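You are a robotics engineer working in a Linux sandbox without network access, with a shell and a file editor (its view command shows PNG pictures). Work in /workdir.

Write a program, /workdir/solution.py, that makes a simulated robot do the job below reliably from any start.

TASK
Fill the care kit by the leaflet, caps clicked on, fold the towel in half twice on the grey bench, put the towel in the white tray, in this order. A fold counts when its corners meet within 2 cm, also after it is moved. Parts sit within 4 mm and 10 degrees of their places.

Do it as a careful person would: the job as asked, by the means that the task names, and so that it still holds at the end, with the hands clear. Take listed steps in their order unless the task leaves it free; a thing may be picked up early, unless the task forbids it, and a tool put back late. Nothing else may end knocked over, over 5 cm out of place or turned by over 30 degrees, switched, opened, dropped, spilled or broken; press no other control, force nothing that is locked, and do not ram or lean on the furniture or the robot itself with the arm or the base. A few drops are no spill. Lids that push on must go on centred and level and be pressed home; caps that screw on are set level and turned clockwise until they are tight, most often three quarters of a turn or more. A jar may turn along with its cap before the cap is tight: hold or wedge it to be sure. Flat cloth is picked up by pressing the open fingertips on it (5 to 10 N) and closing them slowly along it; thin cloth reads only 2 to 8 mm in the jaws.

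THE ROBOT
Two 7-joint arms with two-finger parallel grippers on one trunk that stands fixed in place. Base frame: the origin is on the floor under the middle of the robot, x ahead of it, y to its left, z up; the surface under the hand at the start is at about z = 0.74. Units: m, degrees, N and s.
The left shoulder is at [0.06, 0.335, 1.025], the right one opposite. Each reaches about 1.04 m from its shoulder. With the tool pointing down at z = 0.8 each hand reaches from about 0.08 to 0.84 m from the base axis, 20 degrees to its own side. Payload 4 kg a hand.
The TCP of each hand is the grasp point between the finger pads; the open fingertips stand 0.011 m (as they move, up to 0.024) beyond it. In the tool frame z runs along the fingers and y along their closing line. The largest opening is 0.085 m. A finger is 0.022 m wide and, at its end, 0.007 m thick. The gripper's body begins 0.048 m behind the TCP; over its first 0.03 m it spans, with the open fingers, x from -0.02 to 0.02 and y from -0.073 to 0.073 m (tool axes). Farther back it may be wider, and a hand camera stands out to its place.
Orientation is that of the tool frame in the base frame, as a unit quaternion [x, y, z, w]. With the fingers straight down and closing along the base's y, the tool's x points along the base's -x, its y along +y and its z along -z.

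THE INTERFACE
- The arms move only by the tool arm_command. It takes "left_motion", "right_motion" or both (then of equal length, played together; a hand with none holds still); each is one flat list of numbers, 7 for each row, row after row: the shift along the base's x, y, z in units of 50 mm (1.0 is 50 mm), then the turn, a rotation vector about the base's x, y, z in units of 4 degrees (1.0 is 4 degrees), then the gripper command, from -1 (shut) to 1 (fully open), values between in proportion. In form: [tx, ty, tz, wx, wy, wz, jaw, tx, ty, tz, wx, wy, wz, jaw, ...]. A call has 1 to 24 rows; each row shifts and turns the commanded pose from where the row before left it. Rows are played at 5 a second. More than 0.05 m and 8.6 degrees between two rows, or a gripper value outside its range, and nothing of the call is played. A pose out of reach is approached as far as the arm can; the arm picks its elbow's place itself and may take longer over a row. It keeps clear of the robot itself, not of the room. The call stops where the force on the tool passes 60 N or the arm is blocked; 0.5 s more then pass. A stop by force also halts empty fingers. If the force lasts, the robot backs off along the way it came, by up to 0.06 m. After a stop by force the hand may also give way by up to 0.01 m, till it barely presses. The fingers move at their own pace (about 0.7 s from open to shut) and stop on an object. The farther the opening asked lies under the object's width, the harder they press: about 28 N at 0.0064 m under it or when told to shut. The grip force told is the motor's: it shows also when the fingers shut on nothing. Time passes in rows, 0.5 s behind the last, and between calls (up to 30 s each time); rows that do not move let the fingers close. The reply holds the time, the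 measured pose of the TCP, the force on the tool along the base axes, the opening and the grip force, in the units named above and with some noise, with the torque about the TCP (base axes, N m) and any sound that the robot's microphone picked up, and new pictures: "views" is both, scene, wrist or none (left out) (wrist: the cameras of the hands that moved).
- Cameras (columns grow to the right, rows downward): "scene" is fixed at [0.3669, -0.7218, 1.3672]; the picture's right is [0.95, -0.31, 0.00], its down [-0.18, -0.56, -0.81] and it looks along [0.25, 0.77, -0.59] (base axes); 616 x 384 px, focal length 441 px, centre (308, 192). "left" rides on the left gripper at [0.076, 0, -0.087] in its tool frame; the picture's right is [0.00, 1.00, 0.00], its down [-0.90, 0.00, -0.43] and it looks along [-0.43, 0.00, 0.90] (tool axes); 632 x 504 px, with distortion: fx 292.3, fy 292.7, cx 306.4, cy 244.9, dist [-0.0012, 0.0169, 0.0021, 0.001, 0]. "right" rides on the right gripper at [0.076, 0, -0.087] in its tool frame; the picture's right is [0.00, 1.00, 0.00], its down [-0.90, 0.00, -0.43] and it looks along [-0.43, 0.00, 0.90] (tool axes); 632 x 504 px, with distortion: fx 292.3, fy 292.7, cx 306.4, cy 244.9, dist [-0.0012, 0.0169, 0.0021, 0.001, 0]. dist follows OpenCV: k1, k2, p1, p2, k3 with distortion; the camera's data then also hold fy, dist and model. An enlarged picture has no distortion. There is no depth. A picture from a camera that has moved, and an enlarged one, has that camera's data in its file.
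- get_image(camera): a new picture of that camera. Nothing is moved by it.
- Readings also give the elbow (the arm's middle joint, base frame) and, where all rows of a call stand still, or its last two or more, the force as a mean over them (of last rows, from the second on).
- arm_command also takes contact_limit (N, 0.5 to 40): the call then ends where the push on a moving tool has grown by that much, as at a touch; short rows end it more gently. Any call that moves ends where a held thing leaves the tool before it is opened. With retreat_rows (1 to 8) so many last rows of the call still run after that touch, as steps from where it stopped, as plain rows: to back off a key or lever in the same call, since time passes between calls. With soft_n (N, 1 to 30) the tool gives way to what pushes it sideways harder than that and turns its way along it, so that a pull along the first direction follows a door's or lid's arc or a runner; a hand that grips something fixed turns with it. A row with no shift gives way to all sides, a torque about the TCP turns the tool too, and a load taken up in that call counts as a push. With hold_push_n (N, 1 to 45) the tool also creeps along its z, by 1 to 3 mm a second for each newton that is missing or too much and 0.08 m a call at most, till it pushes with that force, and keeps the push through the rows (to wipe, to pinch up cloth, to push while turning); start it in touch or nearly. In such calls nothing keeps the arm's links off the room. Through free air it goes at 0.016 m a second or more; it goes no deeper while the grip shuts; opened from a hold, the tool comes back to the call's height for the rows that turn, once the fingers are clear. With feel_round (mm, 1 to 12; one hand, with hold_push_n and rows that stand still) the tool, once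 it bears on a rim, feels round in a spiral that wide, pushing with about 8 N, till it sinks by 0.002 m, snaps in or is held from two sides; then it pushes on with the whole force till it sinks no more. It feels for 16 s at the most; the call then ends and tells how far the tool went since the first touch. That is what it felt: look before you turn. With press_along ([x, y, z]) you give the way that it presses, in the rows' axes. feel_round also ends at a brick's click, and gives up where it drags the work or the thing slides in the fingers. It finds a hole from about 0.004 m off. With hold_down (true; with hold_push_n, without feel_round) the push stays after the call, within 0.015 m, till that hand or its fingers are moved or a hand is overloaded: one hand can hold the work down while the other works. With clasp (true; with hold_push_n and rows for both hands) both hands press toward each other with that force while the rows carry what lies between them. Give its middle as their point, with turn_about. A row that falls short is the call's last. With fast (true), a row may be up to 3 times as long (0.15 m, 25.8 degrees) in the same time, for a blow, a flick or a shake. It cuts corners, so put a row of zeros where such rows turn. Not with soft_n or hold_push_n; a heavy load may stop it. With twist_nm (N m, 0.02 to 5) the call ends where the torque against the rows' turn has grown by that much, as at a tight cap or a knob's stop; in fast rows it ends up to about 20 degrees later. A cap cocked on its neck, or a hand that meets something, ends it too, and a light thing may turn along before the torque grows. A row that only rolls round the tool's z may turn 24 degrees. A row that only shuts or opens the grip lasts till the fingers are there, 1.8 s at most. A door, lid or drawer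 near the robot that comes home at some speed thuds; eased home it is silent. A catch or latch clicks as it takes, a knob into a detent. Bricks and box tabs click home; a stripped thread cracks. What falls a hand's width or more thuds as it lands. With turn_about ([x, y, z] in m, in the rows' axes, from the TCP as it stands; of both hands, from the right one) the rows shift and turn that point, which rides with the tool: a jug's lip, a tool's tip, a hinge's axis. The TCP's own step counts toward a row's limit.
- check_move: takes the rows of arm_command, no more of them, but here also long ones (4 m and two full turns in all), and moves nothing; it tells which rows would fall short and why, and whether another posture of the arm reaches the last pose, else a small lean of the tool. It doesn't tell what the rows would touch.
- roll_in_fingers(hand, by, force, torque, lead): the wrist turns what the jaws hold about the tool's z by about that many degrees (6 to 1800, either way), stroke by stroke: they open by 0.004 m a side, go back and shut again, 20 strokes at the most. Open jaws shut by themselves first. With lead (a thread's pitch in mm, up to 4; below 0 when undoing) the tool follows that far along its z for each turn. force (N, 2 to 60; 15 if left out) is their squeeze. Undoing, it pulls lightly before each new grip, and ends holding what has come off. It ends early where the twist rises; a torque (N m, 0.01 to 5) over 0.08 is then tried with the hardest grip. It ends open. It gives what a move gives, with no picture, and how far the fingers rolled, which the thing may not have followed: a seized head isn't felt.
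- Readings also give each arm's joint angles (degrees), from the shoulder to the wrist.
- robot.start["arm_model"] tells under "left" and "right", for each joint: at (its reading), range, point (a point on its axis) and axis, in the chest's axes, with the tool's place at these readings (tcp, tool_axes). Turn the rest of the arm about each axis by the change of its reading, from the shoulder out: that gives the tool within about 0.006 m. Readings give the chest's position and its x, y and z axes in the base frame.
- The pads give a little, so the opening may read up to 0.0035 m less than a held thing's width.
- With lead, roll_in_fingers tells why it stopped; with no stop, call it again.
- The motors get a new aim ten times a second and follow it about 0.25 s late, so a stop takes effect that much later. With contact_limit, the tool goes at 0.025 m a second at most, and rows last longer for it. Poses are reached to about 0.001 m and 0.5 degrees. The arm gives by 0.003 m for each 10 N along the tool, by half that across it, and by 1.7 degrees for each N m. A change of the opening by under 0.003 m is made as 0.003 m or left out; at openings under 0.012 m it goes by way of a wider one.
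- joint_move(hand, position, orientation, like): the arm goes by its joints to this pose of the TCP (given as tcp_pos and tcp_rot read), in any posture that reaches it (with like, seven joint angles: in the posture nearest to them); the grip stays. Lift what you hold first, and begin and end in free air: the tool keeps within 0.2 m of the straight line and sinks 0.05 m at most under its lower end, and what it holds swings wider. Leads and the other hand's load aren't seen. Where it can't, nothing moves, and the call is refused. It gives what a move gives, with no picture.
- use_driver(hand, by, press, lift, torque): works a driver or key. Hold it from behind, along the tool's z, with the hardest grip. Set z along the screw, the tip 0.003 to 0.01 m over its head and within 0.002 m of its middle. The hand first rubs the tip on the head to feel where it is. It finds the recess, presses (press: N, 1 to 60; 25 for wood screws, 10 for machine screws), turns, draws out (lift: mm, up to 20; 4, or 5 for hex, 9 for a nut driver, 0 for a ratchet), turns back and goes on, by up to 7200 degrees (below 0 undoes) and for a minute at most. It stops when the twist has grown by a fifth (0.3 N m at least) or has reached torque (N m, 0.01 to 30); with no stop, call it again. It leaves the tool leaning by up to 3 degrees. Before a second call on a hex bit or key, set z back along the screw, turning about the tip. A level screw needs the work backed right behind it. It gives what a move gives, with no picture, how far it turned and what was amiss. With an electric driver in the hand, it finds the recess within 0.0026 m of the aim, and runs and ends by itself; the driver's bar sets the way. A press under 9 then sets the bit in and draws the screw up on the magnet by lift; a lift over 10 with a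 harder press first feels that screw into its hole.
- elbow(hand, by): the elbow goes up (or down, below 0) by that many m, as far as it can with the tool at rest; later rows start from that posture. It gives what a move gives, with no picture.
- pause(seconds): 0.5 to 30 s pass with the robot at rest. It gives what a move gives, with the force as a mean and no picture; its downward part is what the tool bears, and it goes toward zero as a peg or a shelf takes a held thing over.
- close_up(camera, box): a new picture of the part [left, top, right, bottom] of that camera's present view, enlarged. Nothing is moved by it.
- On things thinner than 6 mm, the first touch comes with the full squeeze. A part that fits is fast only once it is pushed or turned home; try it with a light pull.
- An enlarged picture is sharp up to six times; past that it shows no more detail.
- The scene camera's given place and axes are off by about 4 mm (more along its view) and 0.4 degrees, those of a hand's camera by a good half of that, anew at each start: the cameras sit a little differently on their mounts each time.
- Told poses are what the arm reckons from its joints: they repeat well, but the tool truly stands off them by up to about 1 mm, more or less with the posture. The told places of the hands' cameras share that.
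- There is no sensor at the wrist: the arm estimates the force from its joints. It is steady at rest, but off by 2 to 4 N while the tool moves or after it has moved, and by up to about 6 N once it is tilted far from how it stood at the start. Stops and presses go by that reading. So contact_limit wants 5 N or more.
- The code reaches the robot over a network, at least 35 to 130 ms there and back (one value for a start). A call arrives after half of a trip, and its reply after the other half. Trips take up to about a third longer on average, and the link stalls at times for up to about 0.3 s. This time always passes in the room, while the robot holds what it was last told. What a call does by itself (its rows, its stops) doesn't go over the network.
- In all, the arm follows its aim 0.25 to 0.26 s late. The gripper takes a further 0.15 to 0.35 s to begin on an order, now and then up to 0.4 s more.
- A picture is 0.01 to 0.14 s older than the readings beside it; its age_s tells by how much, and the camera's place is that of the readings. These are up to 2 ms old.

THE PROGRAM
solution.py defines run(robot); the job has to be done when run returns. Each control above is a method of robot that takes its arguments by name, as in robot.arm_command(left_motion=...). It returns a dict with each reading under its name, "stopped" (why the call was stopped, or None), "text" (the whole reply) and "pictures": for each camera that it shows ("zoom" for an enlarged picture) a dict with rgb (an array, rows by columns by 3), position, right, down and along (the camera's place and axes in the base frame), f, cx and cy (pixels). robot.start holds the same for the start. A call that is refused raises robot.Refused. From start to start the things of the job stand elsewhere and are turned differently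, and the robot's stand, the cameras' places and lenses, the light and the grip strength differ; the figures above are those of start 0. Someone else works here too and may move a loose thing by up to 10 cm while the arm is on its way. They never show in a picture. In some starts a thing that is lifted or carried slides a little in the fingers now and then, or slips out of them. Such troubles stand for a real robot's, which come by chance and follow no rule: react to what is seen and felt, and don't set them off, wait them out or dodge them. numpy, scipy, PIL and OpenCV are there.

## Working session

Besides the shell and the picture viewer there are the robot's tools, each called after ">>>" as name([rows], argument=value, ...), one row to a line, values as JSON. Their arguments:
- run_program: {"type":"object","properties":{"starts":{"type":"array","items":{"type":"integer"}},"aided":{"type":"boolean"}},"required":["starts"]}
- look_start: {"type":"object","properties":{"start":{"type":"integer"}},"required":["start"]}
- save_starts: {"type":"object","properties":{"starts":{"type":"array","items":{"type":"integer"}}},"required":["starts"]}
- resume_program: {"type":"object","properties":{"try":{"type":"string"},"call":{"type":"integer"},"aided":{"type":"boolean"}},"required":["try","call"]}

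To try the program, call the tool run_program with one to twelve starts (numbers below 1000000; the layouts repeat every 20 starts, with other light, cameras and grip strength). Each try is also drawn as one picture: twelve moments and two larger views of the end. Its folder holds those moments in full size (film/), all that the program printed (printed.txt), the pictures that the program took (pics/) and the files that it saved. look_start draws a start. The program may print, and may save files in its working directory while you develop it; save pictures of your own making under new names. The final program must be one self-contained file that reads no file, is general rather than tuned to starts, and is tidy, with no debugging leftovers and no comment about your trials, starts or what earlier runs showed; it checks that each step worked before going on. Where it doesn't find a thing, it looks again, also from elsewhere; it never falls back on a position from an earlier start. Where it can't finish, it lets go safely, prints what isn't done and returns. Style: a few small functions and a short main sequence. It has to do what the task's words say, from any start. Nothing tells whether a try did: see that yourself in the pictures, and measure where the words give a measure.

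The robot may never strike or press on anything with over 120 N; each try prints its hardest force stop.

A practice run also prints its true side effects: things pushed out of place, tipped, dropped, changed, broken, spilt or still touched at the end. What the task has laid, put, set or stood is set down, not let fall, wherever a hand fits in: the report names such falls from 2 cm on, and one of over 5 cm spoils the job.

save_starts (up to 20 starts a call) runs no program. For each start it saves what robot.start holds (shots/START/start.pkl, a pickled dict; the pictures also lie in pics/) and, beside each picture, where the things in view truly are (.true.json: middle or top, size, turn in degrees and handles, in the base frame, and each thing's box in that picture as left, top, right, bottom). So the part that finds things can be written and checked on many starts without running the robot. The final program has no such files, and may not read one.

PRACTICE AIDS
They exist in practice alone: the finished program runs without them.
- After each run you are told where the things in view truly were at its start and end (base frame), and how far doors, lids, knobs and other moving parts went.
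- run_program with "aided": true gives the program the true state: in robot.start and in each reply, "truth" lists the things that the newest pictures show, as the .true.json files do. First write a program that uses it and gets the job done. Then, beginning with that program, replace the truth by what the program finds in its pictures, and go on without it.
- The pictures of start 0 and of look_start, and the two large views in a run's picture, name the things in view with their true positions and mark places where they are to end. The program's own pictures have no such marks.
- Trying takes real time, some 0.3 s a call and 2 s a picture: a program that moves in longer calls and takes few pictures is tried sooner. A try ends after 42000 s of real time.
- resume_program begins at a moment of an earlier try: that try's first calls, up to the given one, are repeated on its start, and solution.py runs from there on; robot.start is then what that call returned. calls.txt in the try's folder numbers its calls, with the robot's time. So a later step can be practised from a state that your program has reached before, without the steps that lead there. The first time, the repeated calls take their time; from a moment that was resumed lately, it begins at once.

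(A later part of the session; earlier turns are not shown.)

```bash
cd /workdir && cat src/d_fold.py
```

```text
class Pinches:
    """Both hands upright on a line of the towel. The line's angle is the bearing from the right hand to the left."""
    length = TOWEL_SIDE - BITE

    def __init__(self, centre, angle, span, end_centre):
        self.span, self.turn, self.room = span, {}, 0.155
        for hand in HANDS:
            ends = [(a, easy_yaw(hand, self.point(hand, c, a))) for c, a in ((centre, angle), (end_centre, 90))]
            twist = {turn: max(abs(a + turn - easy) for a, easy in ends) for turn in range(-360, 541, 180)}
            outward = [turn for turn in twist if (turn % 360 == 180) == (hand == "left") and twist[turn] < 140]
            turn = min(outward or twist, key=twist.get)
            self.turn[hand] = min([turn + skew for skew in (0, 15, -15, 30, -30, 45, -45)], key=lambda t: max(
                18, np.linalg.norm(level_pose(hand, self.point(hand, centre, angle), 0.0, angle + t, BITE)[4:6])))
            self.room = self.room if outward else 0.22

    def point(self, hand, centre, angle):
        return centre + SIDE[hand] * self.span / 2 * heading(angle)

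    def poses(self, centre, angle, up, opening=0.0, tilt=(0.0, 0.0)):
        """The hands lean apart as they need room."""
        apart = np.clip((self.room - self.span) * 160, 0, 18)
        return {h: level_pose(h, self.point(h, centre, angle), up, angle + turn, opening,
                              tilt - SIDE[h] * apart * heading(angle + turn) * np.sign(heading(turn)[0]))
                for h, turn in self.turn.items()}

    def hanging(self, x, y, up):
        return self.poses(np.array([x, y - 0.4 * max(0.26 - self.span, 0.0)]), 90, up, tilt=X * np.clip((x - 0.26) * 200, -20, 0))


class Faces:
    """Both hands on the corners of an edge, which they hold from the sides by its faces."""
    length = TOWEL_SIDE - AHEAD
    span = TOWEL_SIDE - 2 * DEPTH - 0.012

    def poses(self, centre, angle, up, turned):
        """The hands roll, so that the towel leaves them ahead (turned 0), downward (1) or backward (2)."""
        tilt = TILT + np.interp(turned, [0.0, 1.0, 1.5], [0, 10, -5])
        return {h: easy_face_pose(h, centre + SIDE[h] * self.span / 2 * heading(angle), up, angle - 90, tilt, 80 * turned, 8 * turned)
                for h in HANDS}

    def hanging(self, x, y, up):
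        return self.poses(np.array([x, y]), 90, up, 1.0)


def laying_way(centre, angle):
    """Poses of the right hand, which holds the folded towel by its corners, from over a place till it lies there."""
    diagonal = heading(angle + 45)
    end = Corner("right", centre - 0.1 * diagonal, angle).point(*STACK_GRIP)
    way = [easy_face_pose("right", end + 0.158 * along * diagonal, 0.017 + 0.147 * rise, angle + 45 * turned, 38 + 7 * turned, 90 * turned)
           for along, rise, turned in ((1.0, 1.8, 1.0), (1.0, 1.0, 1.0), (0.7, 0.8, 0.85), (0.4, 0.58, 0.55), (0.15, 0.3, 0.2), (0.0, 0.0, 0.0))]
    return [{"right": p} for p in way]


class Towel:
    def __init__(self, arms):
        self.arms = arms
        self.front = self.left = self.spot = None

    # ------------------------------------------------------------ looking

    def view(self, target, distance, yaw, lean=9.0, off_axis=16.5, outward=None, **others):
        """The left hand's picture of a place on the bench."""
        p = within_reach("left", view_pose("left", at_height(target, BENCH_Z), distance, yaw, lean, off_axis), outward)
        self.arms.move({"left": p, **others}, step=0.05, rest=1, views="wrist")
        return self.arms.seen("left")

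    def survey_bench(self):
        """Measure the bench's front and left edges, and the left camera's mounting."""
        for target, yaw in (((0.42, 0.28), 270), ((0.35, 0.25), 180), ((0.45, 0.5), 270), ((0.45, 0.1), 270)):
            pictures = [self.view(target, 0.52, yaw)]
            guess = find_bench(pictures[0])
            if guess is None:
                continue
            pictures += [self.view(guess[:2] + place, 0.26, yaw, 0, 20, X)
                         for place, yaw in (((0.14, -0.05), 270), ((0.07, -0.1), 180), ((0.14, -0.06), 90))]
            corner, mount, share = fit_edges(bench_edges, [dict(p, rgb=p["rgb"][..., 2:].repeat(3, axis=2)) for p in pictures],
                                             guess, np.zeros(6), 0.012)
            print("bench", corner.round(4).tolist(), (mount * 1000).round(1), round(share, 2))
            if share > 0.6:
                self.arms.mount["left"] = mount
                self.front, self.left = from_frame(corner, [0.0, -0.15])[0], from_frame(corner, [0.12, 0.0])[1]
                self.spot = np.array([np.clip(0.36, self.front + 0.035, self.front + 0.085) + TOWEL_SIDE / 2, self.left - 0.17])
                return
        raise Failed("the bench's edges were not found")

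    def park(self, y):
        """The right hand's waiting pose. A twisted arm is lifted and brought there at once."""
        arms, p = self.arms, pose([0.48, y, BENCH_Z + 0.28], 205)
        if arms.twisted("right"):
            here = arms.pose["right"]
            arms.go("right", within_reach("right", changed(here, -0.04 * np.r_[Y, 0.0], z=max(here[2], BENCH_Z + 0.22), opening=OPEN)), step=0.05)
            arms.untwist("right", p)
        return p

    def shape(self, picture, centre, half):
        """Outline and area of the towel round a place. Beyond the bench's edges, the floor is of a warm colour too."""
        plan = Plan(centre, half, 0.001, BENCH_Z + 0.003)
        on_bench = (plan.points[..., 0] > self.front + 0.003) & (plan.points[..., 1] < self.left - 0.003)
        return outline(plan, plan.draw(picture, warmth(picture)) > np.where(on_bench, 0.45, 0.85))

    def shape_below(self, place, yaw=270):
        """The towel's outline round a place, seen from straight above."""
        points = self.shape(self.view(place, 0.24, yaw, 0, 20, X), place, 0.17)[0]
        self.note("find")
        if points is None:
            raise Spoilt("the towel is not where it should be")
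        return points

    def look(self, centre, room=0.0):
        """Outline and area of the towel, seen from above."""
        yaw = min((180, 270), key=lambda y: abs(y - self.arms.pose["left"][3]))
        picture = self.view(centre, 0.45, yaw, right=self.park(min(centre[1] - 0.38, -0.25) - room))
        self.arms.untwist("right")
        return self.shape(picture, centre, 0.35)

    def locate(self):
        """The towel's outline and area from right above it. It is looked for where it is laid out, then round about."""
        for place in self.spot + [(0.0, -0.02), (0.0, -0.25), (0.2, 0.0), (-0.15, 0.0)]:
            points, area = self.look(place)
            if area > 0.004:
                middle = points.mean(axis=0)
                return self.look(middle) if np.linalg.norm(middle - place) > 0.08 else (points, area)
        raise Failed("the towel was not found on the bench")

    def find(self, corner, reach):
        """The corner as it is seen from straight above."""
        tip = tip_near(self.shape_below(corner.point(0.02, 0.02)), corner.place, heading(corner.angle - SIDE[corner.hand] * 45), reach)
        if tip is None:
            raise Spoilt("a corner is not where it should be")
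        return Corner(corner.hand, tip.place, wrap(bearing(tip.inward) + SIDE[corner.hand] * 45))

    # ------------------------------------------------------------ handling cloth

    def sweep(self, poses, opening, sides):
        """Work the fingers slowly to an opening while one fingertip of each hand keeps its place."""
        paths, steps = {}, int(max(abs(opening - p[6]) for p in poses.values()) / 0.007) + 1
        for h, p in poses.items():
            gaps = p[6] + np.clip(np.arange(-1, steps + 2) / steps, 0, 1) * (opening - p[6])
            sway = 0.0006 * rotation(p).apply([1.0, 0.0, 0.0])
            paths[h] = [changed(opened(p, gaps[k], sides[h]), sway * (k % 2), opening=gaps[k + 1]) for k in range(steps + 2)]
        if self.arms.play(paths):
            self.arms.move({h: path[-1] for h, path in paths.items()}, rest=2)

    def press(self, poses, force):
        """Set the fingertips down. Returns the poses in which they press with that force."""
        arms = self.arms
        arms.move({h: changed(p, 0.025 * UP) for h, p in poses.items()}, step=0.025, rest=2)
        free = {h: arms.force(h)[2] for h in poses}
        poses = {h: changed(p, -(0.001 + 0.0003 * force) * UP) for h, p in poses.items()}
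        arms.move({h: changed(p, 0.012 * UP) for h, p in poses.items()}, poses, step=0.02, rest=2)
        return {h: changed(p, np.clip((arms.force(h)[2] - free[h] - force) * 0.0003, -0.003, 0.006) * UP) for h, p in poses.items()}

    def glide(self, *goals, speed=0.02, rest=0, **options):
        """Move through the goals with a gentle start and stop, so that the towel does not swing."""
        hands = list(goals[0])
        nodes = np.array([[self.arms.pose[h] for h in hands]] + [[goal[h] for h in hands] for goal in goals])
        spans = np.abs(np.diff(nodes, axis=0))
        cost = np.maximum(np.linalg.norm(spans[..., :3], axis=-1) / speed,
                          (spans[..., 3] + np.linalg.norm(spans[..., 4:6], axis=-1)) / 8).max(axis=1)
        run = np.r_[0, np.cumsum(cost + 1e-6)]
        pace = np.r_[np.convolve(np.ones(int(np.ceil(run[-1]))), np.ones(4) / 4), np.zeros(rest)]
        reached = np.cumsum(pace) / pace.sum() * run[-1]
        return self.arms.play({h: [np.array([np.interp(r, run, column) for column in nodes[:, k].T]) for r in reached]
                               for k, h in enumerate(hands)}, **options)

    def gripping(self, hand):
        return self.arms.pose[hand][6] == 0.0 and self.arms.width(hand) > 0.0005

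    def carry(self, *goals, **options):
        """Glide with the towel in every hand that moves."""
        why = self.glide(*goals, **options)
        if why or not all(map(self.gripping, goals[0])):
            raise Spoilt(why or "the towel is not in the fingers")

    def let_go(self, hands, opening):
        """Open the fingers, draw them back and go up."""
        arms = self.arms
        arms.move({h: changed(arms.pose[h], opening=opening) for h in hands}, rest=1)
        back = {h: changed(arms.pose[h], -0.05 * rotation(arms.pose[h]).apply(UP)) for h in hands}
        arms.move(back, {h: within_reach(h, changed(p, 0.05 * UP)) for h, p in back.items()}, step=0.025)

    def withdraw(self, uppers, way=0.035, rise=0.003):
        """Lift the upper fingers, which are on these sides, and draw the lower ones out from under the towel."""
        arms = self.arms
        self.sweep({h: arms.pose[h] for h in uppers}, 0.018, {h: -side for h, side in uppers.items()})
        back = {h: within_reach(h, changed(arms.pose[h], at_height(-way * unit(arms.pose[h][4:6]), rise))) for h in uppers}
        arms.move(back, step=0.012)
        arms.move({h: within_reach(h, changed(p, 0.08 * UP)) for h, p in back.items()}, rest=1)
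        self.note("off")

    def put_down(self):
        """Let go of the towel, in the middle of the free part of the bench if the hands hold it up, and go up."""
        arms = self.arms
        shut = [h for h in HANDS if arms.pose[h][6] == 0.0]
        ends = [fingertip(arms.pose[h]) for h in shut if self.gripping(h)]
        if any(end[2] > BENCH_Z + 0.04 for end in ends):
            middle = np.mean(ends, axis=0)
            shift = at_height(self.spot - middle[:2], 0.0)
            self.glide(*[{h: within_reach(h, changed(arms.pose[h], step)) for h in shut} for step in (
                0.04 * UP, shift - 0.06 * np.r_[X, 0.0] + 0.04 * UP, shift + np.r_[0.06 * X, BENCH_Z + 0.05 - middle[2]])], speed=0.03)
        if shut:
            self.let_go(shut, 0.05)

    def push(self, stops, force):
        """Set the left hand's open fingertips on the towel and take it through the stops, each a dict of poses by hand."""
        arms, start = self.arms, stops[0]["left"]
        arms.go("left", changed(start, 0.1 * UP), step=0.05)
        arms.untwist("left")
        sunk = self.press({"left": start}, force)["left"][:3] - start[:3]
        self.glide(*[dict(stop, left=changed(stop["left"], sunk)) for stop in stops], speed=0.015)
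        arms.go("left", changed(stops[-1]["left"], 0.02 * UP), changed(stops[-1]["left"], 0.08 * UP), step=0.03)
        self.note("slid")

    def at_edge(self, x, out, up, opening, tilt=FLAT):
        """The left hand, held nearly flat, with the end of its lower pad so far out from the bench's left edge."""
        return face_pose("left", np.array([x, self.left + out]), up, 0.0, opening, tilt)

    def take_left(self, x, layers):
        """Wedge the left hand's lower finger under what droops over the left edge, and shut. If what it gets is not
        as thick as so many layers, it lets go again. Returns whether it holds them."""
        arms, clear = self.arms, [self.at_edge(x, out, up, 0.078, tilt) for out, up, tilt in CLEAR_OF_EDGE]
        arms.go("left", *clear, step=0.04)
        arms.go("left", *[self.at_edge(x, LIP + out, up, 0.078, tilt) for out, up, tilt in WEDGE], step=0.012, rest=1)
        self.note("under")
        self.sweep({"left": arms.pose["left"]}, 0.0, {"left": -1.0})
        arms.go("left", arms.pose["left"], rest=1)
        self.note("gripped")
        if THICKNESS[layers][0] < arms.width("left") < THICKNESS[layers][1]:
            return True
        self.sweep({"left": arms.pose["left"]}, 0.03, {"left": -1.0})
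        arms.go("left", *clear[::-1], step=0.025)
        return False

    def take_over_edge(self, corner, layers, follow=None):
        """Pull the near left corner out over the bench's left edge and take all its layers by their faces.
        A right hand that holds the towel follows by the pose that follow gives. Returns the corner's place."""
        end = Corner("left", np.array([max(corner.place[0], 0.31, self.front + 0.05), self.left + OVERHANG]), 0.0)
        for _ in range(3):
            stops = [{"left": pad_pose(c, layers)} for c in (corner, end)]
            if follow:
                stops[0]["right"], stops[1]["right"] = self.arms.pose["right"], follow(end)
            self.push(stops, 6.0)
            points = self.shape_below(end.point(0.02, 0.035))
            x = points[np.abs(points[:, 1] - self.left + 0.012) < 0.012, 0].min(initial=end.place[0])
            y = points[np.abs(points[:, 0] - x - 0.035) < 0.035, 1].max(initial=-9.0)
            print("   edge", round(x - end.place[0], 3), "overhang", round(y - self.left, 3))
            if y < self.left - 0.08 or abs(x - end.place[0]) > 0.05:
                break
            if 0.011 < y - self.left < 0.04 and self.take_left(x + AHEAD, layers):
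                return np.array([x, end.place[1]])
            corner = Corner("left", np.array([x, y + 0.006]), 0.0)
        raise Spoilt("the left hand did not get the towel's edge")

    def uncurl(self, x):
        """Bend the edge that the left hand holds upward, against a crease that would make the corner stand up after the fold."""
< truncated lines 258-267 >
...0.065, 0.028), 0.095, yaw, -35 * heading(corner.angle + 90), 0.0)
        tip = at_height(corner.point(0.03, -0.017), BENCH_Z + 0.035)

        def round_tip(back, *shifts):
            p = face_pose("right", tip, 0.0, corner.angle, 0.0, 55, -65, back)
            return [changed(p, tip + rotation(p).apply(np.add([AHEAD, 0.0, DEPTH], shift)) - fingertip(p), opening=0.07) for shift in shifts]

        wait, *views = eased("right", lambda back: round_tip(back, (0.03, 0.0, -0.13), (-0.01, 0.025, -0.07), (-0.01, -0.025, -0.07)))
        arms.move({"left": changed(pinch, 0.08 * UP), "right": wait}, step=0.05)
        self.sweep(self.press({"left": pinch}, PRESS), 0.0, {"left": -1.0})
        self.carry({"left": lifted})
        pictures, pixels = [], []
        for view in views:
            arms.go("right", view, step=0.025, rest=2, views="wrist")
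            self.note("flank")
            wide = arms.seen("right")
            pictures.append(arms.close_up("right", wide, tip, 0.055))
            pixels.append(lowest_point(pictures[-1], bench_colour(wide), tip, 0.05))
        expected, (tip, miss) = tip, triangulate(pictures, pixels, tip)
        print("   flank", ((tip - expected) * 1000).round().tolist(), round(miss * 1000, 1))
        self.note("tip", tip)
        if miss > 0.004 or np.linalg.norm(tip - expected) > 0.05 or tip[2] < BENCH_Z + 0.01:
            raise Spoilt("no corner hangs from the left hand")
        before, grip = eased("right", lambda back: round_tip(back, (0.0, 0.0, -0.05), (0.0, 0.0, 0.0)))
        arms.go("right", before, grip, step=0.015, rest=1, contact_limit=15)
        arms.go("right", changed(grip, opening=0.0), rest=1)
        self.note("rightgrip")
        self.let_go(["left"], 0.04)
        self.carry({"right": easy_face_pose("right", corner.point(AHEAD - 0.01, DEPTH + 0.01), 0.022, corner.angle)})

    # ------------------------------------------------------------ spreading

    def raised(self, hold, centre, angle):
        """The way up from two pinches to where the towel hangs free."""
        top = np.array([self.front + 0.08, self.spot[1]])
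        return [hold.poses(centre + share * (top - centre), angle + share * (90 - angle), up)
                for share, up in ((0.3, 0.16), (0.65, 0.26))] + [hold.hanging(*top, hold.length + 0.047)]

    def approach(self, hold, centre, angle):
        """The way to just above two pinches."""
        poses = hold.poses(centre, angle, 0.1, BITE)
        return {h: within_reach(h, changed(p, at_height(0.03 * SIDE[h] * heading(angle), 0.08))) for h, p in poses.items()}, poses

    def choose_grip(self, options, skip):
        """The best pair of tips that the hands can take and lay out, after skipping so many."""
        usable = []
        for worth, grip in options[:12]:
            centre, angle, span, _ = grip.line()
            hold = Pinches(centre, angle, span, self.spot)
            ok = self.arms.reaches(*self.approach(hold, centre, angle), hold.poses(centre, angle, 0.0, BITE), *self.raised(hold, centre, angle))
            print("option", round(worth, 2), (centre * 1000).round().tolist(), round(angle), round(span, 3), hold.turn, ok)
            usable += [(grip, hold)] * ok
            if len(usable) > skip:
                break
        if not usable:
            raise Failed("the towel shows no edge that the hands can take")
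        return usable[-1]

    def comb(self, hold):
        """Pull the hanging towel taut between the hands, and draw it onto the bench over the front edge."""
        arms, y, top = self.arms, self.spot[1], hold.length + 0.047
        self.note("lifted")
        before = hold.span - np.linalg.norm(fingertip(arms.pose["left"]) - fingertip(arms.pose["right"]))
        hold.span += 0.12
        arms.move(hold.hanging(self.front + 0.08, y, top), step=0.005, contact_limit=5)
        hold.span = before + np.linalg.norm(fingertip(arms.pose["left"]) - fingertip(arms.pose["right"])) - 0.005
        print("span", round(hold.span, 3))
        self.carry(hold.hanging(self.front + 0.06, y, top))
        self.carry(*[hold.hanging(self.front + x, y, up) for x, up in ((-0.035, top - 0.02), (-0.035, top - 0.11), (0.12, 0.09))],
                   hold.hanging(self.spot[0] - TOWEL_SIDE / 2 + hold.length - 0.015, y, 0.055), rest=1)
        self.note("drawn")

    def lay_out(self, grip, hold):
        """Pinch the towel up by two tips, comb it and let go. The inner fingers keep their place as they shut."""
        arms = self.arms
        above, near = self.approach(hold, *grip.line()[:2])
        arms.move(above, step=0.05)
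        for hand in HANDS:
            arms.untwist(hand)
        arms.move(near, step=0.05, rest=2, views="wrist")
        grip.ends = {h: t.quality > 0.1 and tip_near(self.shape(arms.seen(h), t.place, 0.16)[0], t.place, t.inward, 0.015) or t
                     for h, t in grip.ends.items()}
        centre, angle, hold.span, inward = grip.line()
        poses = self.press(hold.poses(centre, angle, PLY / 2, BITE, inward * np.degrees(PLY / BITE)), PRESS)
        self.note("pressed")
        self.sweep(poses, 0.0, {h: np.round(rotation(p).apply([0.0, 1.0, 0.0])[:2] @ inward * 0.7) for h, p in poses.items()})
        self.note("shut")
        hold.span -= 0.008
        self.carry(hold.poses(centre + inward * BITE / 2, angle, 0.04), speed=0.02)
        self.carry(*self.raised(hold, centre, angle), speed=0.04)
        self.comb(hold)
        self.glide(hold.hanging(arms.pose["left"][0] + 0.02, self.spot[1], 0.005), rest=1)
        self.let_go(HANDS, 0.06)

    def spread(self):
        """Lay the towel out till its near corners are clean. Returns them."""
        best, stalled, combed = 0.0, 0, False
        for _ in range(4):
            points, area = self.locate()
            self.note(f"look area {area:.4f}")
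            best, stalled = max(best, area), 0 if area > best + 0.003 or area > 0.078 else stalled + 1
            found = [t for t in tips(points) if t.place[0] > self.front + 0.003 and t.place[1] < self.left - 0.003]
            print([((t.place * 1000).round().tolist(), round(t.angle), round(float(t.quality), 2)) for t in found if t.angle < 125])
            corners = near_corners(points, found)
            if corners and area > 0.052:
                return corners
            try:
                self.lay_out(*self.choose_grip(ranked(points, found, combed), stalled // 2 % 2))
                combed = True
            except Spoilt as trouble:
                print("SPOILT", trouble)
                self.put_down()
                combed = False
        raise Failed("the towel could not be spread out")

    # ------------------------------------------------------------ folding

    def take_edge(self, left, right):
        """Take the near corners by their faces, the right one first, and lift the towel."""
        arms, hold = self.arms, Faces()
        self.take_right(self.find(right, 0.03))
        self.note("right off")
        self.take_over_edge(self.find(left, 0.1), 1, lambda end: easy_face_pose("right", end.point(AHEAD, 0.262), 0.022, 0.0))
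        self.note("left off")
        ends = [fingertip(arms.pose[h])[:2] for h in HANDS]
        centre, angle, top = np.mean(ends, axis=0), bearing(ends[0] - ends[1]), np.array([self.front + 0.08, self.spot[1]])
        self.carry({h: changed(arms.pose[h], 0.015 * UP) for h in HANDS}, hold.poses(centre, angle, 0.04, 0.0))
        self.note("held")
        self.carry(*[hold.poses(centre + share * (top - centre), angle + share * (90 - angle), up, turned)
                     for share, up, turned in ((0.3, 0.16, 0.8), (1.0, hold.length + 0.047, 1.0))], speed=0.04)
        return hold

    def first_fold(self, hold, again=False):
        """Draw the towel onto the bench and lay its far edge, which the hands hold, onto the near one. If its corners
        are not clean, it is laid back. The hands stop short by what the corners creep on when they are let go."""
        arms, radius = self.arms, TOWEL_SIDE / 2 - AHEAD
        self.comb(hold)
        near = {h: fingertip(arms.pose[h])[:2] + (0.045 - hold.length) * X + SIDE[h] * 0.02 * Y for h in HANDS}
        uneven = (hold.span + 0.005 + 2 * DEPTH - TOWEL_SIDE) / 2

        def arc(turn):
            left, right = near["left"] + 0.009 * X, near["right"] - 0.01 * X
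            along, ahead = unit(left - right), AHEAD + radius * (1 + heading(turn)[0])
            return hold.poses((left + right) / 2 - ahead * across(along) + uneven * along, bearing(along),
                              0.011 + 0.7 * radius * heading(turn)[1], np.interp(turn, [8, 45, 75, 170], [1.5, 1.0, 1.0, 0.0]))

        for turns, reach in (((45, 60, 75, 90, 105), 0.09), ((120, 140), 0.04)):
            self.carry(*map(arc, turns), rest=1, views="wrist")
            self.note("arc")
            seen = {h: outermost(self.shape(arms.seen(h), near[h], 0.16)[0], Corner(h, near[h], 0.0), reach) for h in HANDS}
            near = {h: place for h, (place, _) in seen.items()}
            self.note("near", seen)
        if max(gap for _, gap in seen.values()) > 0.013 or not 0.272 < np.linalg.norm(near["left"] - near["right"]) < 0.31 \
                or abs(uneven) > 0.008 or again:
            self.carry(*map(arc, (120, 90, 60, 45, 25, 8)), speed=0.03)
            raise Spoilt("the corners are not clean")
        self.carry(arc(155), arc(168), arc(180), speed=0.012, rest=1)
        self.note("landed")
        self.withdraw(SIDE)

    def second_fold(self, peel=True):
        """Pull the left end over the bench's edge, grip its corners and lay them onto those of the right end. Returns these."""
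        arms = self.arms
        points, area = self.look(self.spot - 0.075 * X, 0.3)
        corners = quad(points)
        self.note("FOLD1")
        print("quad", (corners * 1000).round().tolist(), np.round(cv2.minAreaRect((points * 1000).astype(np.float32))[1]), round(area, 4))
        angle = bearing(corners[0] - corners[1]) - 90
        end = self.take_over_edge(Corner("left", self.find(Corner("left", corners[0], angle), 0.03).place, angle), 2)
        self.uncurl(end[0] + AHEAD)
        self.note("left off")
        start, near = fingertip(arms.pose["left"])[:2], end - TOWEL_SIDE * Y + 0.012 * Y

        def over(share, aside, up, tilt, skew):
            angle = bearing(end - near) - 90
            goal = Corner("right", near, angle).point(AHEAD - 0.002, end[1] - start[1] + 0.008)
            return {"left": face_pose("left", start + share * (goal - start) + aside * X, up, share * angle + skew, 0.0, tilt)}

        def arc(turn):
            return over((1 - heading(turn)[0]) / 2, 0.0, 0.014 + 0.1 * heading(turn)[1], np.clip(90 - turn, -40, FLAT), 0.0)

        self.carry(*([over(*node) for node in PEEL] if peel else map(arc, range(15, 106, 15))), rest=1, views="wrist")
        self.note("arc2")
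        seen = tip_near(self.shape(arms.seen("left"), near, 0.16)[0], near, unit(X + Y), 0.06)
        near = seen.place if seen else near
        self.note("stack", near)
        self.carry(*map(arc, range(120, 181, 15)), speed=0.015, rest=1)
        self.note("over")
        self.withdraw({"left": -1.0})
        return Corner("right", near, bearing(end - near) - 90)

    # ------------------------------------------------------------ stowing

    def pick_folded(self, corners):
        """Turn the folded towel till its corners stick out over the left edge, and take them with the left hand."""
        corners = self.find(corners, 0.04)
        self.note("FOLD2")
        end = Corner("right", np.array([corners.place[0] + 0.05, self.left + STACK_OVERHANG]), STACK_ANGLE)
        slopes = [heading(STACK_ANGLE + turn)[0] / heading(STACK_ANGLE + turn)[1] for turn in (0, 90)]
        for _ in range(3):
            self.push([{"left": turning_pose(c)} for c in (corners, end)], 6.0)
            points = self.shape_below(end.place - 0.04 * Y, 90)
            chord = points[np.abs(points[:, 1] - self.left + 0.004) < 0.001, 0]
            if len(chord) < 2:
                break
            out = np.ptp(chord) / np.ptp(slopes)
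            corners = Corner("right", np.array([chord.min() + out * slopes[0], self.left - 0.004 + out]), STACK_ANGLE)
            self.note("tipxy", corners.place)
            if abs(corners.place[1] - end.place[1]) < 0.008 and self.take_left(corners.place[0] + 0.004, 4):
                return corners.place[1] - self.left - LIP
        raise Spoilt("the left hand did not get the folded towel")

    def hand_over(self, depth):
        """Lift the folded towel, which the left hand holds so deep, and pass it to the right hand."""
        arms = self.arms
        self.note("left off")
        start, top = fingertip(arms.pose["left"])[:2], np.array([max(0.42, self.front + 0.13), self.left - 0.17])
        self.carry(*[{"left": face_pose("left", start + share * (top - start), up, 0.0, 0.0, tilt, roll)} for share, up, tilt, roll in (
            (0.0, 0.02, FLAT, 0), (0.1, 0.07, FLAT, 0), (0.3, 0.14, 60, 10), (0.5, 0.21, 30, 45), (1.0, 0.29, STACK_ANGLE + 135, 90))], speed=0.03)
        tip = fingertip(arms.pose["left"]) + rotation(arms.pose["left"]).apply([-0.004, 0.0, -depth])
        grip = face_pose("right", top, 0.29, 0.0, 0.0, 45, 90)
        grip = changed(grip, tip + rotation(grip).apply([STACK_GRIP[0], 0.0, STACK_GRIP[1]]) - fingertip(grip))
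        arms.go("right", changed(grip, rotation(grip).apply(-0.07 * UP), opening=0.07), step=0.05)
        self.note("offered")
        arms.go("right", changed(grip, opening=0.07), step=0.02, rest=1)
        arms.go("right", grip, rest=1)
        self.note("both")
        if arms.width("right") < THICKNESS[4][0]:
            self.let_go(["right"], 0.07)
            raise Spoilt("the right hand did not get all layers")
        self.let_go(["left"], 0.03)
        arms.go("left", changed(arms.pose["left"], 0.12 * np.r_[Y, 0.0]))
        self.note("passed")

    def lay_in(self, tray):
        """Lay the towel that hangs in the right hand into the tray's empty part, the hand clear of the foam's side."""
        arms, centre = self.arms, from_frame(tray, POCKET)
        easy = easy_yaw("right", centre)
        ways = [laying_way(centre, easy - 157 + wrap(tray[2] + side - easy + 157)) for side in (0, 90, -90)]

        def strain(way):
            poses = [goal["right"] for goal in way]
            return max(abs(stretch("right", p) - 0.48) for p in poses) + max(abs(p[3] - easy) for p in poses) / 1500

        print("ways", [round(strain(way), 2) for way in ways])
        way = next((way for way in sorted(ways, key=strain) if arms.reaches(*way) or print("   way", arms.checked[:300])), None)
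        if way is None:
            raise Spoilt("the tray is out of reach")
        self.carry(way[0], speed=0.03, rest=2)
        self.note("overtray")
        self.carry(*way[1:], speed=0.018, rest=1)
        self.note("laid")
        self.withdraw({"right": -1.0}, 0.045, 0.01)
```

```bash
cd /workdir && cat src/e_main.py && cat exp_towel13.py && cat dev.py
```

```text
# ---------------------------------------------------------------- the job

def fold_and_stow(towel, kit, undone):
    """Fold the towel twice and lay it in the tray. What goes wrong is put down and begun anew."""
    towel.survey_bench()
    for _ in range(4):
        undone[:] = STEPS[1:]
        try:
            towel.first_fold(towel.take_edge(*towel.spread()))
            corners = towel.second_fold()
            undone.pop(0)
            tray = kit.locate_tray()
            towel.hand_over(towel.pick_folded(corners))
            towel.lay_in(tray)
            return undone.clear()
        except Spoilt as trouble:
            print("Beginning anew:", trouble)
            towel.put_down()
    raise Failed("the towel went wrong again and again")


def run(robot):
    arms = Arms(robot)
    kit, towel, undone = Kit(arms), Towel(arms), list(STEPS)
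    try:
        kit.fill()
        fold_and_stow(towel, kit, undone)
    except (Failed, robot.Refused) as why:
        print(f"Not done: {', '.join(undone)} ({why}).")
import sys; sys.path.insert(0,'/workdir')
import os, sol, dev, json, pickle, glob
from sol import *
dev.install(sol)
CFG={}
def corners(self):
    t=dev.truth(self.arms.reply,'towel') or dev.PICS.get('truth')
    return np.array(t['own_corners'])
def nearest(self,p):
    c=corners(self); return c[np.linalg.norm(c-p,axis=1).argmin()]
def in_tool(p,c): return rotation(p).inv().apply(c-fingertip(p))
mm=lambda v:(np.asarray(v)*1000).round().astype(int).tolist()
# tag: (hand whose fingertips the scene camera enlarges or 'c' for the corners, hand cameras to take)
SHOTS={'lifted':(None,[]),'gripped':('left',[]),'under':('left',['left']),'FOLD1':(None,[]),'FOLD2':(None,[]),'over':(None,['left']),'look':(None,[]),'END':('c',[]),
       'overtray':('right',[]),'laid':('right',[]),'off':('c',[]),'find':(None,[]),'arc':(None,[]),'arc2':('left',[]),'offered':('left',['right']),'passed':('right',[])}
def note(self,tag,value=None):
    arms=self.arms; c=corners(self); arms.mount['scene']=np.zeros(6); CFG['towel']=self
    if tag=='tip': return dev.log('   flank err',mm(value-nearest(self,value)))
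    if tag=='tipxy': return dev.log('   tip',mm(value[1]-self.left),'err',[mm(k[:2]-value) for k in c])
    if tag.endswith(' off'):
        p=arms.pose[tag.split()[0]]; d=np.linalg.norm(c-fingertip(p),axis=1)
        return dev.log('   ',tag,[mm(in_tool(p,k)) for k in c[d<max(0.1,d.min()+1e-6)]])
    if tag=='near':
        b=c[np.argsort(c[:,2])[:2]]; b=b[np.argsort(-b[:,1])]
        return dev.log('   near err',[(mm(value[h][0]-b[k,:2]),'z',mm(b[k,2]-0.74),'gap',mm(value[h][1])) for k,h in enumerate(HANDS)],mm(np.linalg.norm(value['left'][0]-value['right'][0])))
    if tag=='stack':
        return dev.log('   stack err',[mm(value-k[:2]) for k in c[np.argsort(c[:,1])[:2]]])
    dev.note(self,tag); tag=tag.split()[0]
    if tag=='look':
        CFG.setdefault('t0',arms.reply['t'])
        if arms.reply['t']-CFG['t0']>LIMIT: raise Failed('dev time limit')
    if tag not in SHOTS: return
    who,cams=SHOTS[tag]; pics={h:p for h,p in (arms.reply.get('pictures') or {}).items() if h in HANDS}; zoom={}
    if who:
        point=c.mean(axis=0) if who=='c' else fingertip(arms.pose[who])-0.04*UP
        zoom['scene']=arms.close_up('scene',arms.robot.start['pictures']['scene'],point,0.16)
    for h in cams:
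        if h not in pics: pics[h]=arms.robot.get_image(camera=h)['pictures'][h]
    n=len(glob.glob('snap_*.pkl'))
    pickle.dump(dict(tag=tag,t=arms.reply['t'],wide={h:remounted(p,arms.mount[h]) for h,p in pics.items()},zoom=zoom,corners=c,pose={h:p.copy() for h,p in arms.pose.items()}),open(f'snap_{n:02d}_{tag}.pkl','wb'))
Towel.note=note
real_survey=Towel.survey_bench
def survey_bench(self):
    dev.log('KIT done',self.arms.reply['t'],CFG['v']); real_survey(self)
Towel.survey_bench=survey_bench
real_uncurl=Towel.uncurl
Towel.uncurl=lambda self,x:real_uncurl(self,x) if 'U' in CFG['v'] else None
real_second=Towel.second_fold
Towel.second_fold=lambda self:real_second(self,'P' in CFG['v'])
real_fill=Kit.fill
def fill(self):
    try: real_fill(self)
    except Failed as why: dev.log('KIT FAILED',why); self.rise(HOVER_Z+0.05); self.go(changed(self.arms.pose['right'],opening=OPEN))
if not os.environ.get('SMOKE'): Kit.fill=fill
real_lay_in=Towel.lay_in
def lay_in(self,tray):
    real_lay_in(self,tray); arms=self.arms; c=from_frame(tray,POCKET)
    arms.go('right',within_reach('right',changed(arms.pose['right'],z=BENCH_Z+0.17)))
    arms.go('right',within_reach('right',view_pose('right',at_height(c,BENCH_Z),0.3,arms.pose['right'][3],0,20)),rest=1,views='wrist')
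    self.note('END'); dev.log('in tray',mm(to_frame(tray,corners(self))-POCKET))
Towel.lay_in=lay_in
def run(robot):
    s=dev.start_no(); dev.watch(robot,None); dev.count_pics(robot); CFG.clear(); k=STARTS.index(s) if s in STARTS else s
    CFG.update(v=('UP','U-','-P','--')[k%4])
    sol.run(robot)
LIMIT=120
STARTS=[160,161,162,165,166,167,168,169,170,172,178,179]
import time, json, glob, os, sys, numpy as np, cv2
T0=time.time()
LOG=open('log.txt','a') if 'runs/' in os.getcwd() else sys.stdout
def log(*a):
    print(*a,file=LOG,flush=True)
def truth(r,name,key='centre'):
    for x in r.get('truth') or []:
        if x['name']==name and key in x: return x
def note(self,tag):
    r=self.arms.reply; t=truth(r,'towel')
    log(f"{tag:10s} t{r['t']:.1f} real{time.time()-T0:.0f} stop={str(r['stopped'])[:40]}",*[f"|{h[0]} {np.round(r[h+'_tcp_pos'],3).tolist()} F{r[h+'_force']} w{r[h+'_gripper_width']*1000:.1f}" for h in('left','right')])
    if t: log('     ',(np.array(t['own_corners'])*1000-[0,0,740]).round().astype(int).tolist(),t['lies_open'],t['top_z'])
def loadpic(f):
    d=json.load(open(f[:-4]+'.json')); d={k:(np.array(v) if isinstance(v,list) else v) for k,v in d.items()}
    d['rgb']=cv2.imread(f)[:,:,::-1].copy(); return d
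def start_no():
    return int(os.getcwd().split('start')[-1])
BENCH={0:(.748,-.236),1:(.648,-.286),2:(.698,-.336),3:(.748,-.336),4:(.698,-.286),5:(.598,-.336),6:(.748,-.186),7:(.798,-.386),8:(.598,-.336),9:(.748,-.236),10:(.598,-.386),11:(.598,-.386),12:(.598,-.336),13:(.698,-.336),14:(.698,-.286),15:(.648,-.336),16:(.748,-.336),17:(.748,-.236),18:(.648,-.186),19:(.648,-.286)}
def install(sol):
    sol.print=log
    if hasattr(sol,'Towel'): sol.Towel.note=note
    if hasattr(sol,'Kit'): sol.Kit.note=kitnote
    play=sol.Arms.play
    def p(self,paths,**o):
        why=play(self,paths,**o)
        if why and 'as was asked' not in why:
            log('!!',why,{h:np.round(v[-1],3).tolist() for h,v in paths.items()}); (lambda *a: None)('!!',[l for l in self.reply['text'].split('\n') if not any(k in l for k in('chest','torque','elbow:','grip','tcp_rot'))])
        return why
    sol.Arms.play=p
def watch(robot,arms):
    """log every call with a sound, and things that moved while not held (aided only)"""
    TR={t['name']:t for t in robot.start.get('truth') or [] if 'centre' in t}; HELD={}
    cmd=robot.arm_command; JL=open('joints.jsonl','a')
    def arm_command(**k):
        r=cmd(**k)
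        JL.write(json.dumps({'t':r['t'],'stop':r['stopped'],'opt':{a:b for a,b in k.items() if 'motion' not in a},'rows':max(len(v) for a,v in k.items() if 'motion' in a)//7,**{h:{'p':r[h+'_tcp_pos'],'q':r[h+'_tcp_rot'],'j':r[h+'_joint angles'],'e':r[h+'_elbow'],'f':r[h+'_force'],'w':r[h+'_gripper_width']} for h in('left','right') if h+'_motion' in k},'text':r['text'].split('\n')[:2]})+'\n'); JL.flush()
        snd=[l for l in r['text'].split('\n') if 'heard' in l]
        if snd: log('   ',snd,r['t'])
        for t in r.get('truth') or []:
            if 'centre' not in t or t['name']=='towel': continue
            old=TR.get(t['name']); TR[t['name']]=t; n=t['name']
            rel=np.subtract(t['centre'],r['right_tcp_pos'])
            if np.linalg.norm(rel[:2])<0.012 and r['right_grip_force']>8: TR[n]=None
            elif old and np.linalg.norm(np.subtract(old['centre'],t['centre']))>0.003: log('  MOVED',n,old['centre'],t['centre'],old['yaw'],t['yaw'],t['tilt'],'t',r['t'],'tcp',r['right_tcp_pos'])
        return r
    robot.arm_command=arm_command

def kitnote(self,part,shift):
    import kd,sol
    r=self.arms.reply; a=truth(r,kd.NAMES[part.name])
    if not a: return
    if part.onto: b=np.array(truth(r,kd.NAMES[part.onto])['centre'][:2])
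    else: return log('  true tilt',a['tilt'])
    R=sol.rotation(self.arms.pose['right']).inv()
    log('  aimerr',(R.apply(sol.at_height(shift[:2]-(b-a['centre'][:2]),0.))*1000).round(1)[:2].tolist(),a['tilt'])

PICS={}
def count_pics(robot):
    """keep the newest truth, so that pictures can be paired with it"""
    for name in('arm_command','get_image','close_up'):
        def wrap(f):
            def g(**k):
                r=f(**k)
                if r.get('pictures'): PICS.update(r['pictures']); PICS['truth']=truth(r,'towel') or PICS.get('truth')
                return r
            return g
        setattr(robot,name,wrap(getattr(robot,name)))
def snap(arms,tag,hand,corner,out):
    import pickle
    n=len(glob.glob('snap_*.pkl'))
    pickle.dump(dict(tag=tag,hand=hand,corner=corner,out=out,wide=PICS[hand],zoom=PICS['zoom'],truth=truth(arms.reply,'towel')),open(f'snap_{n:02d}.pkl','wb'))
```

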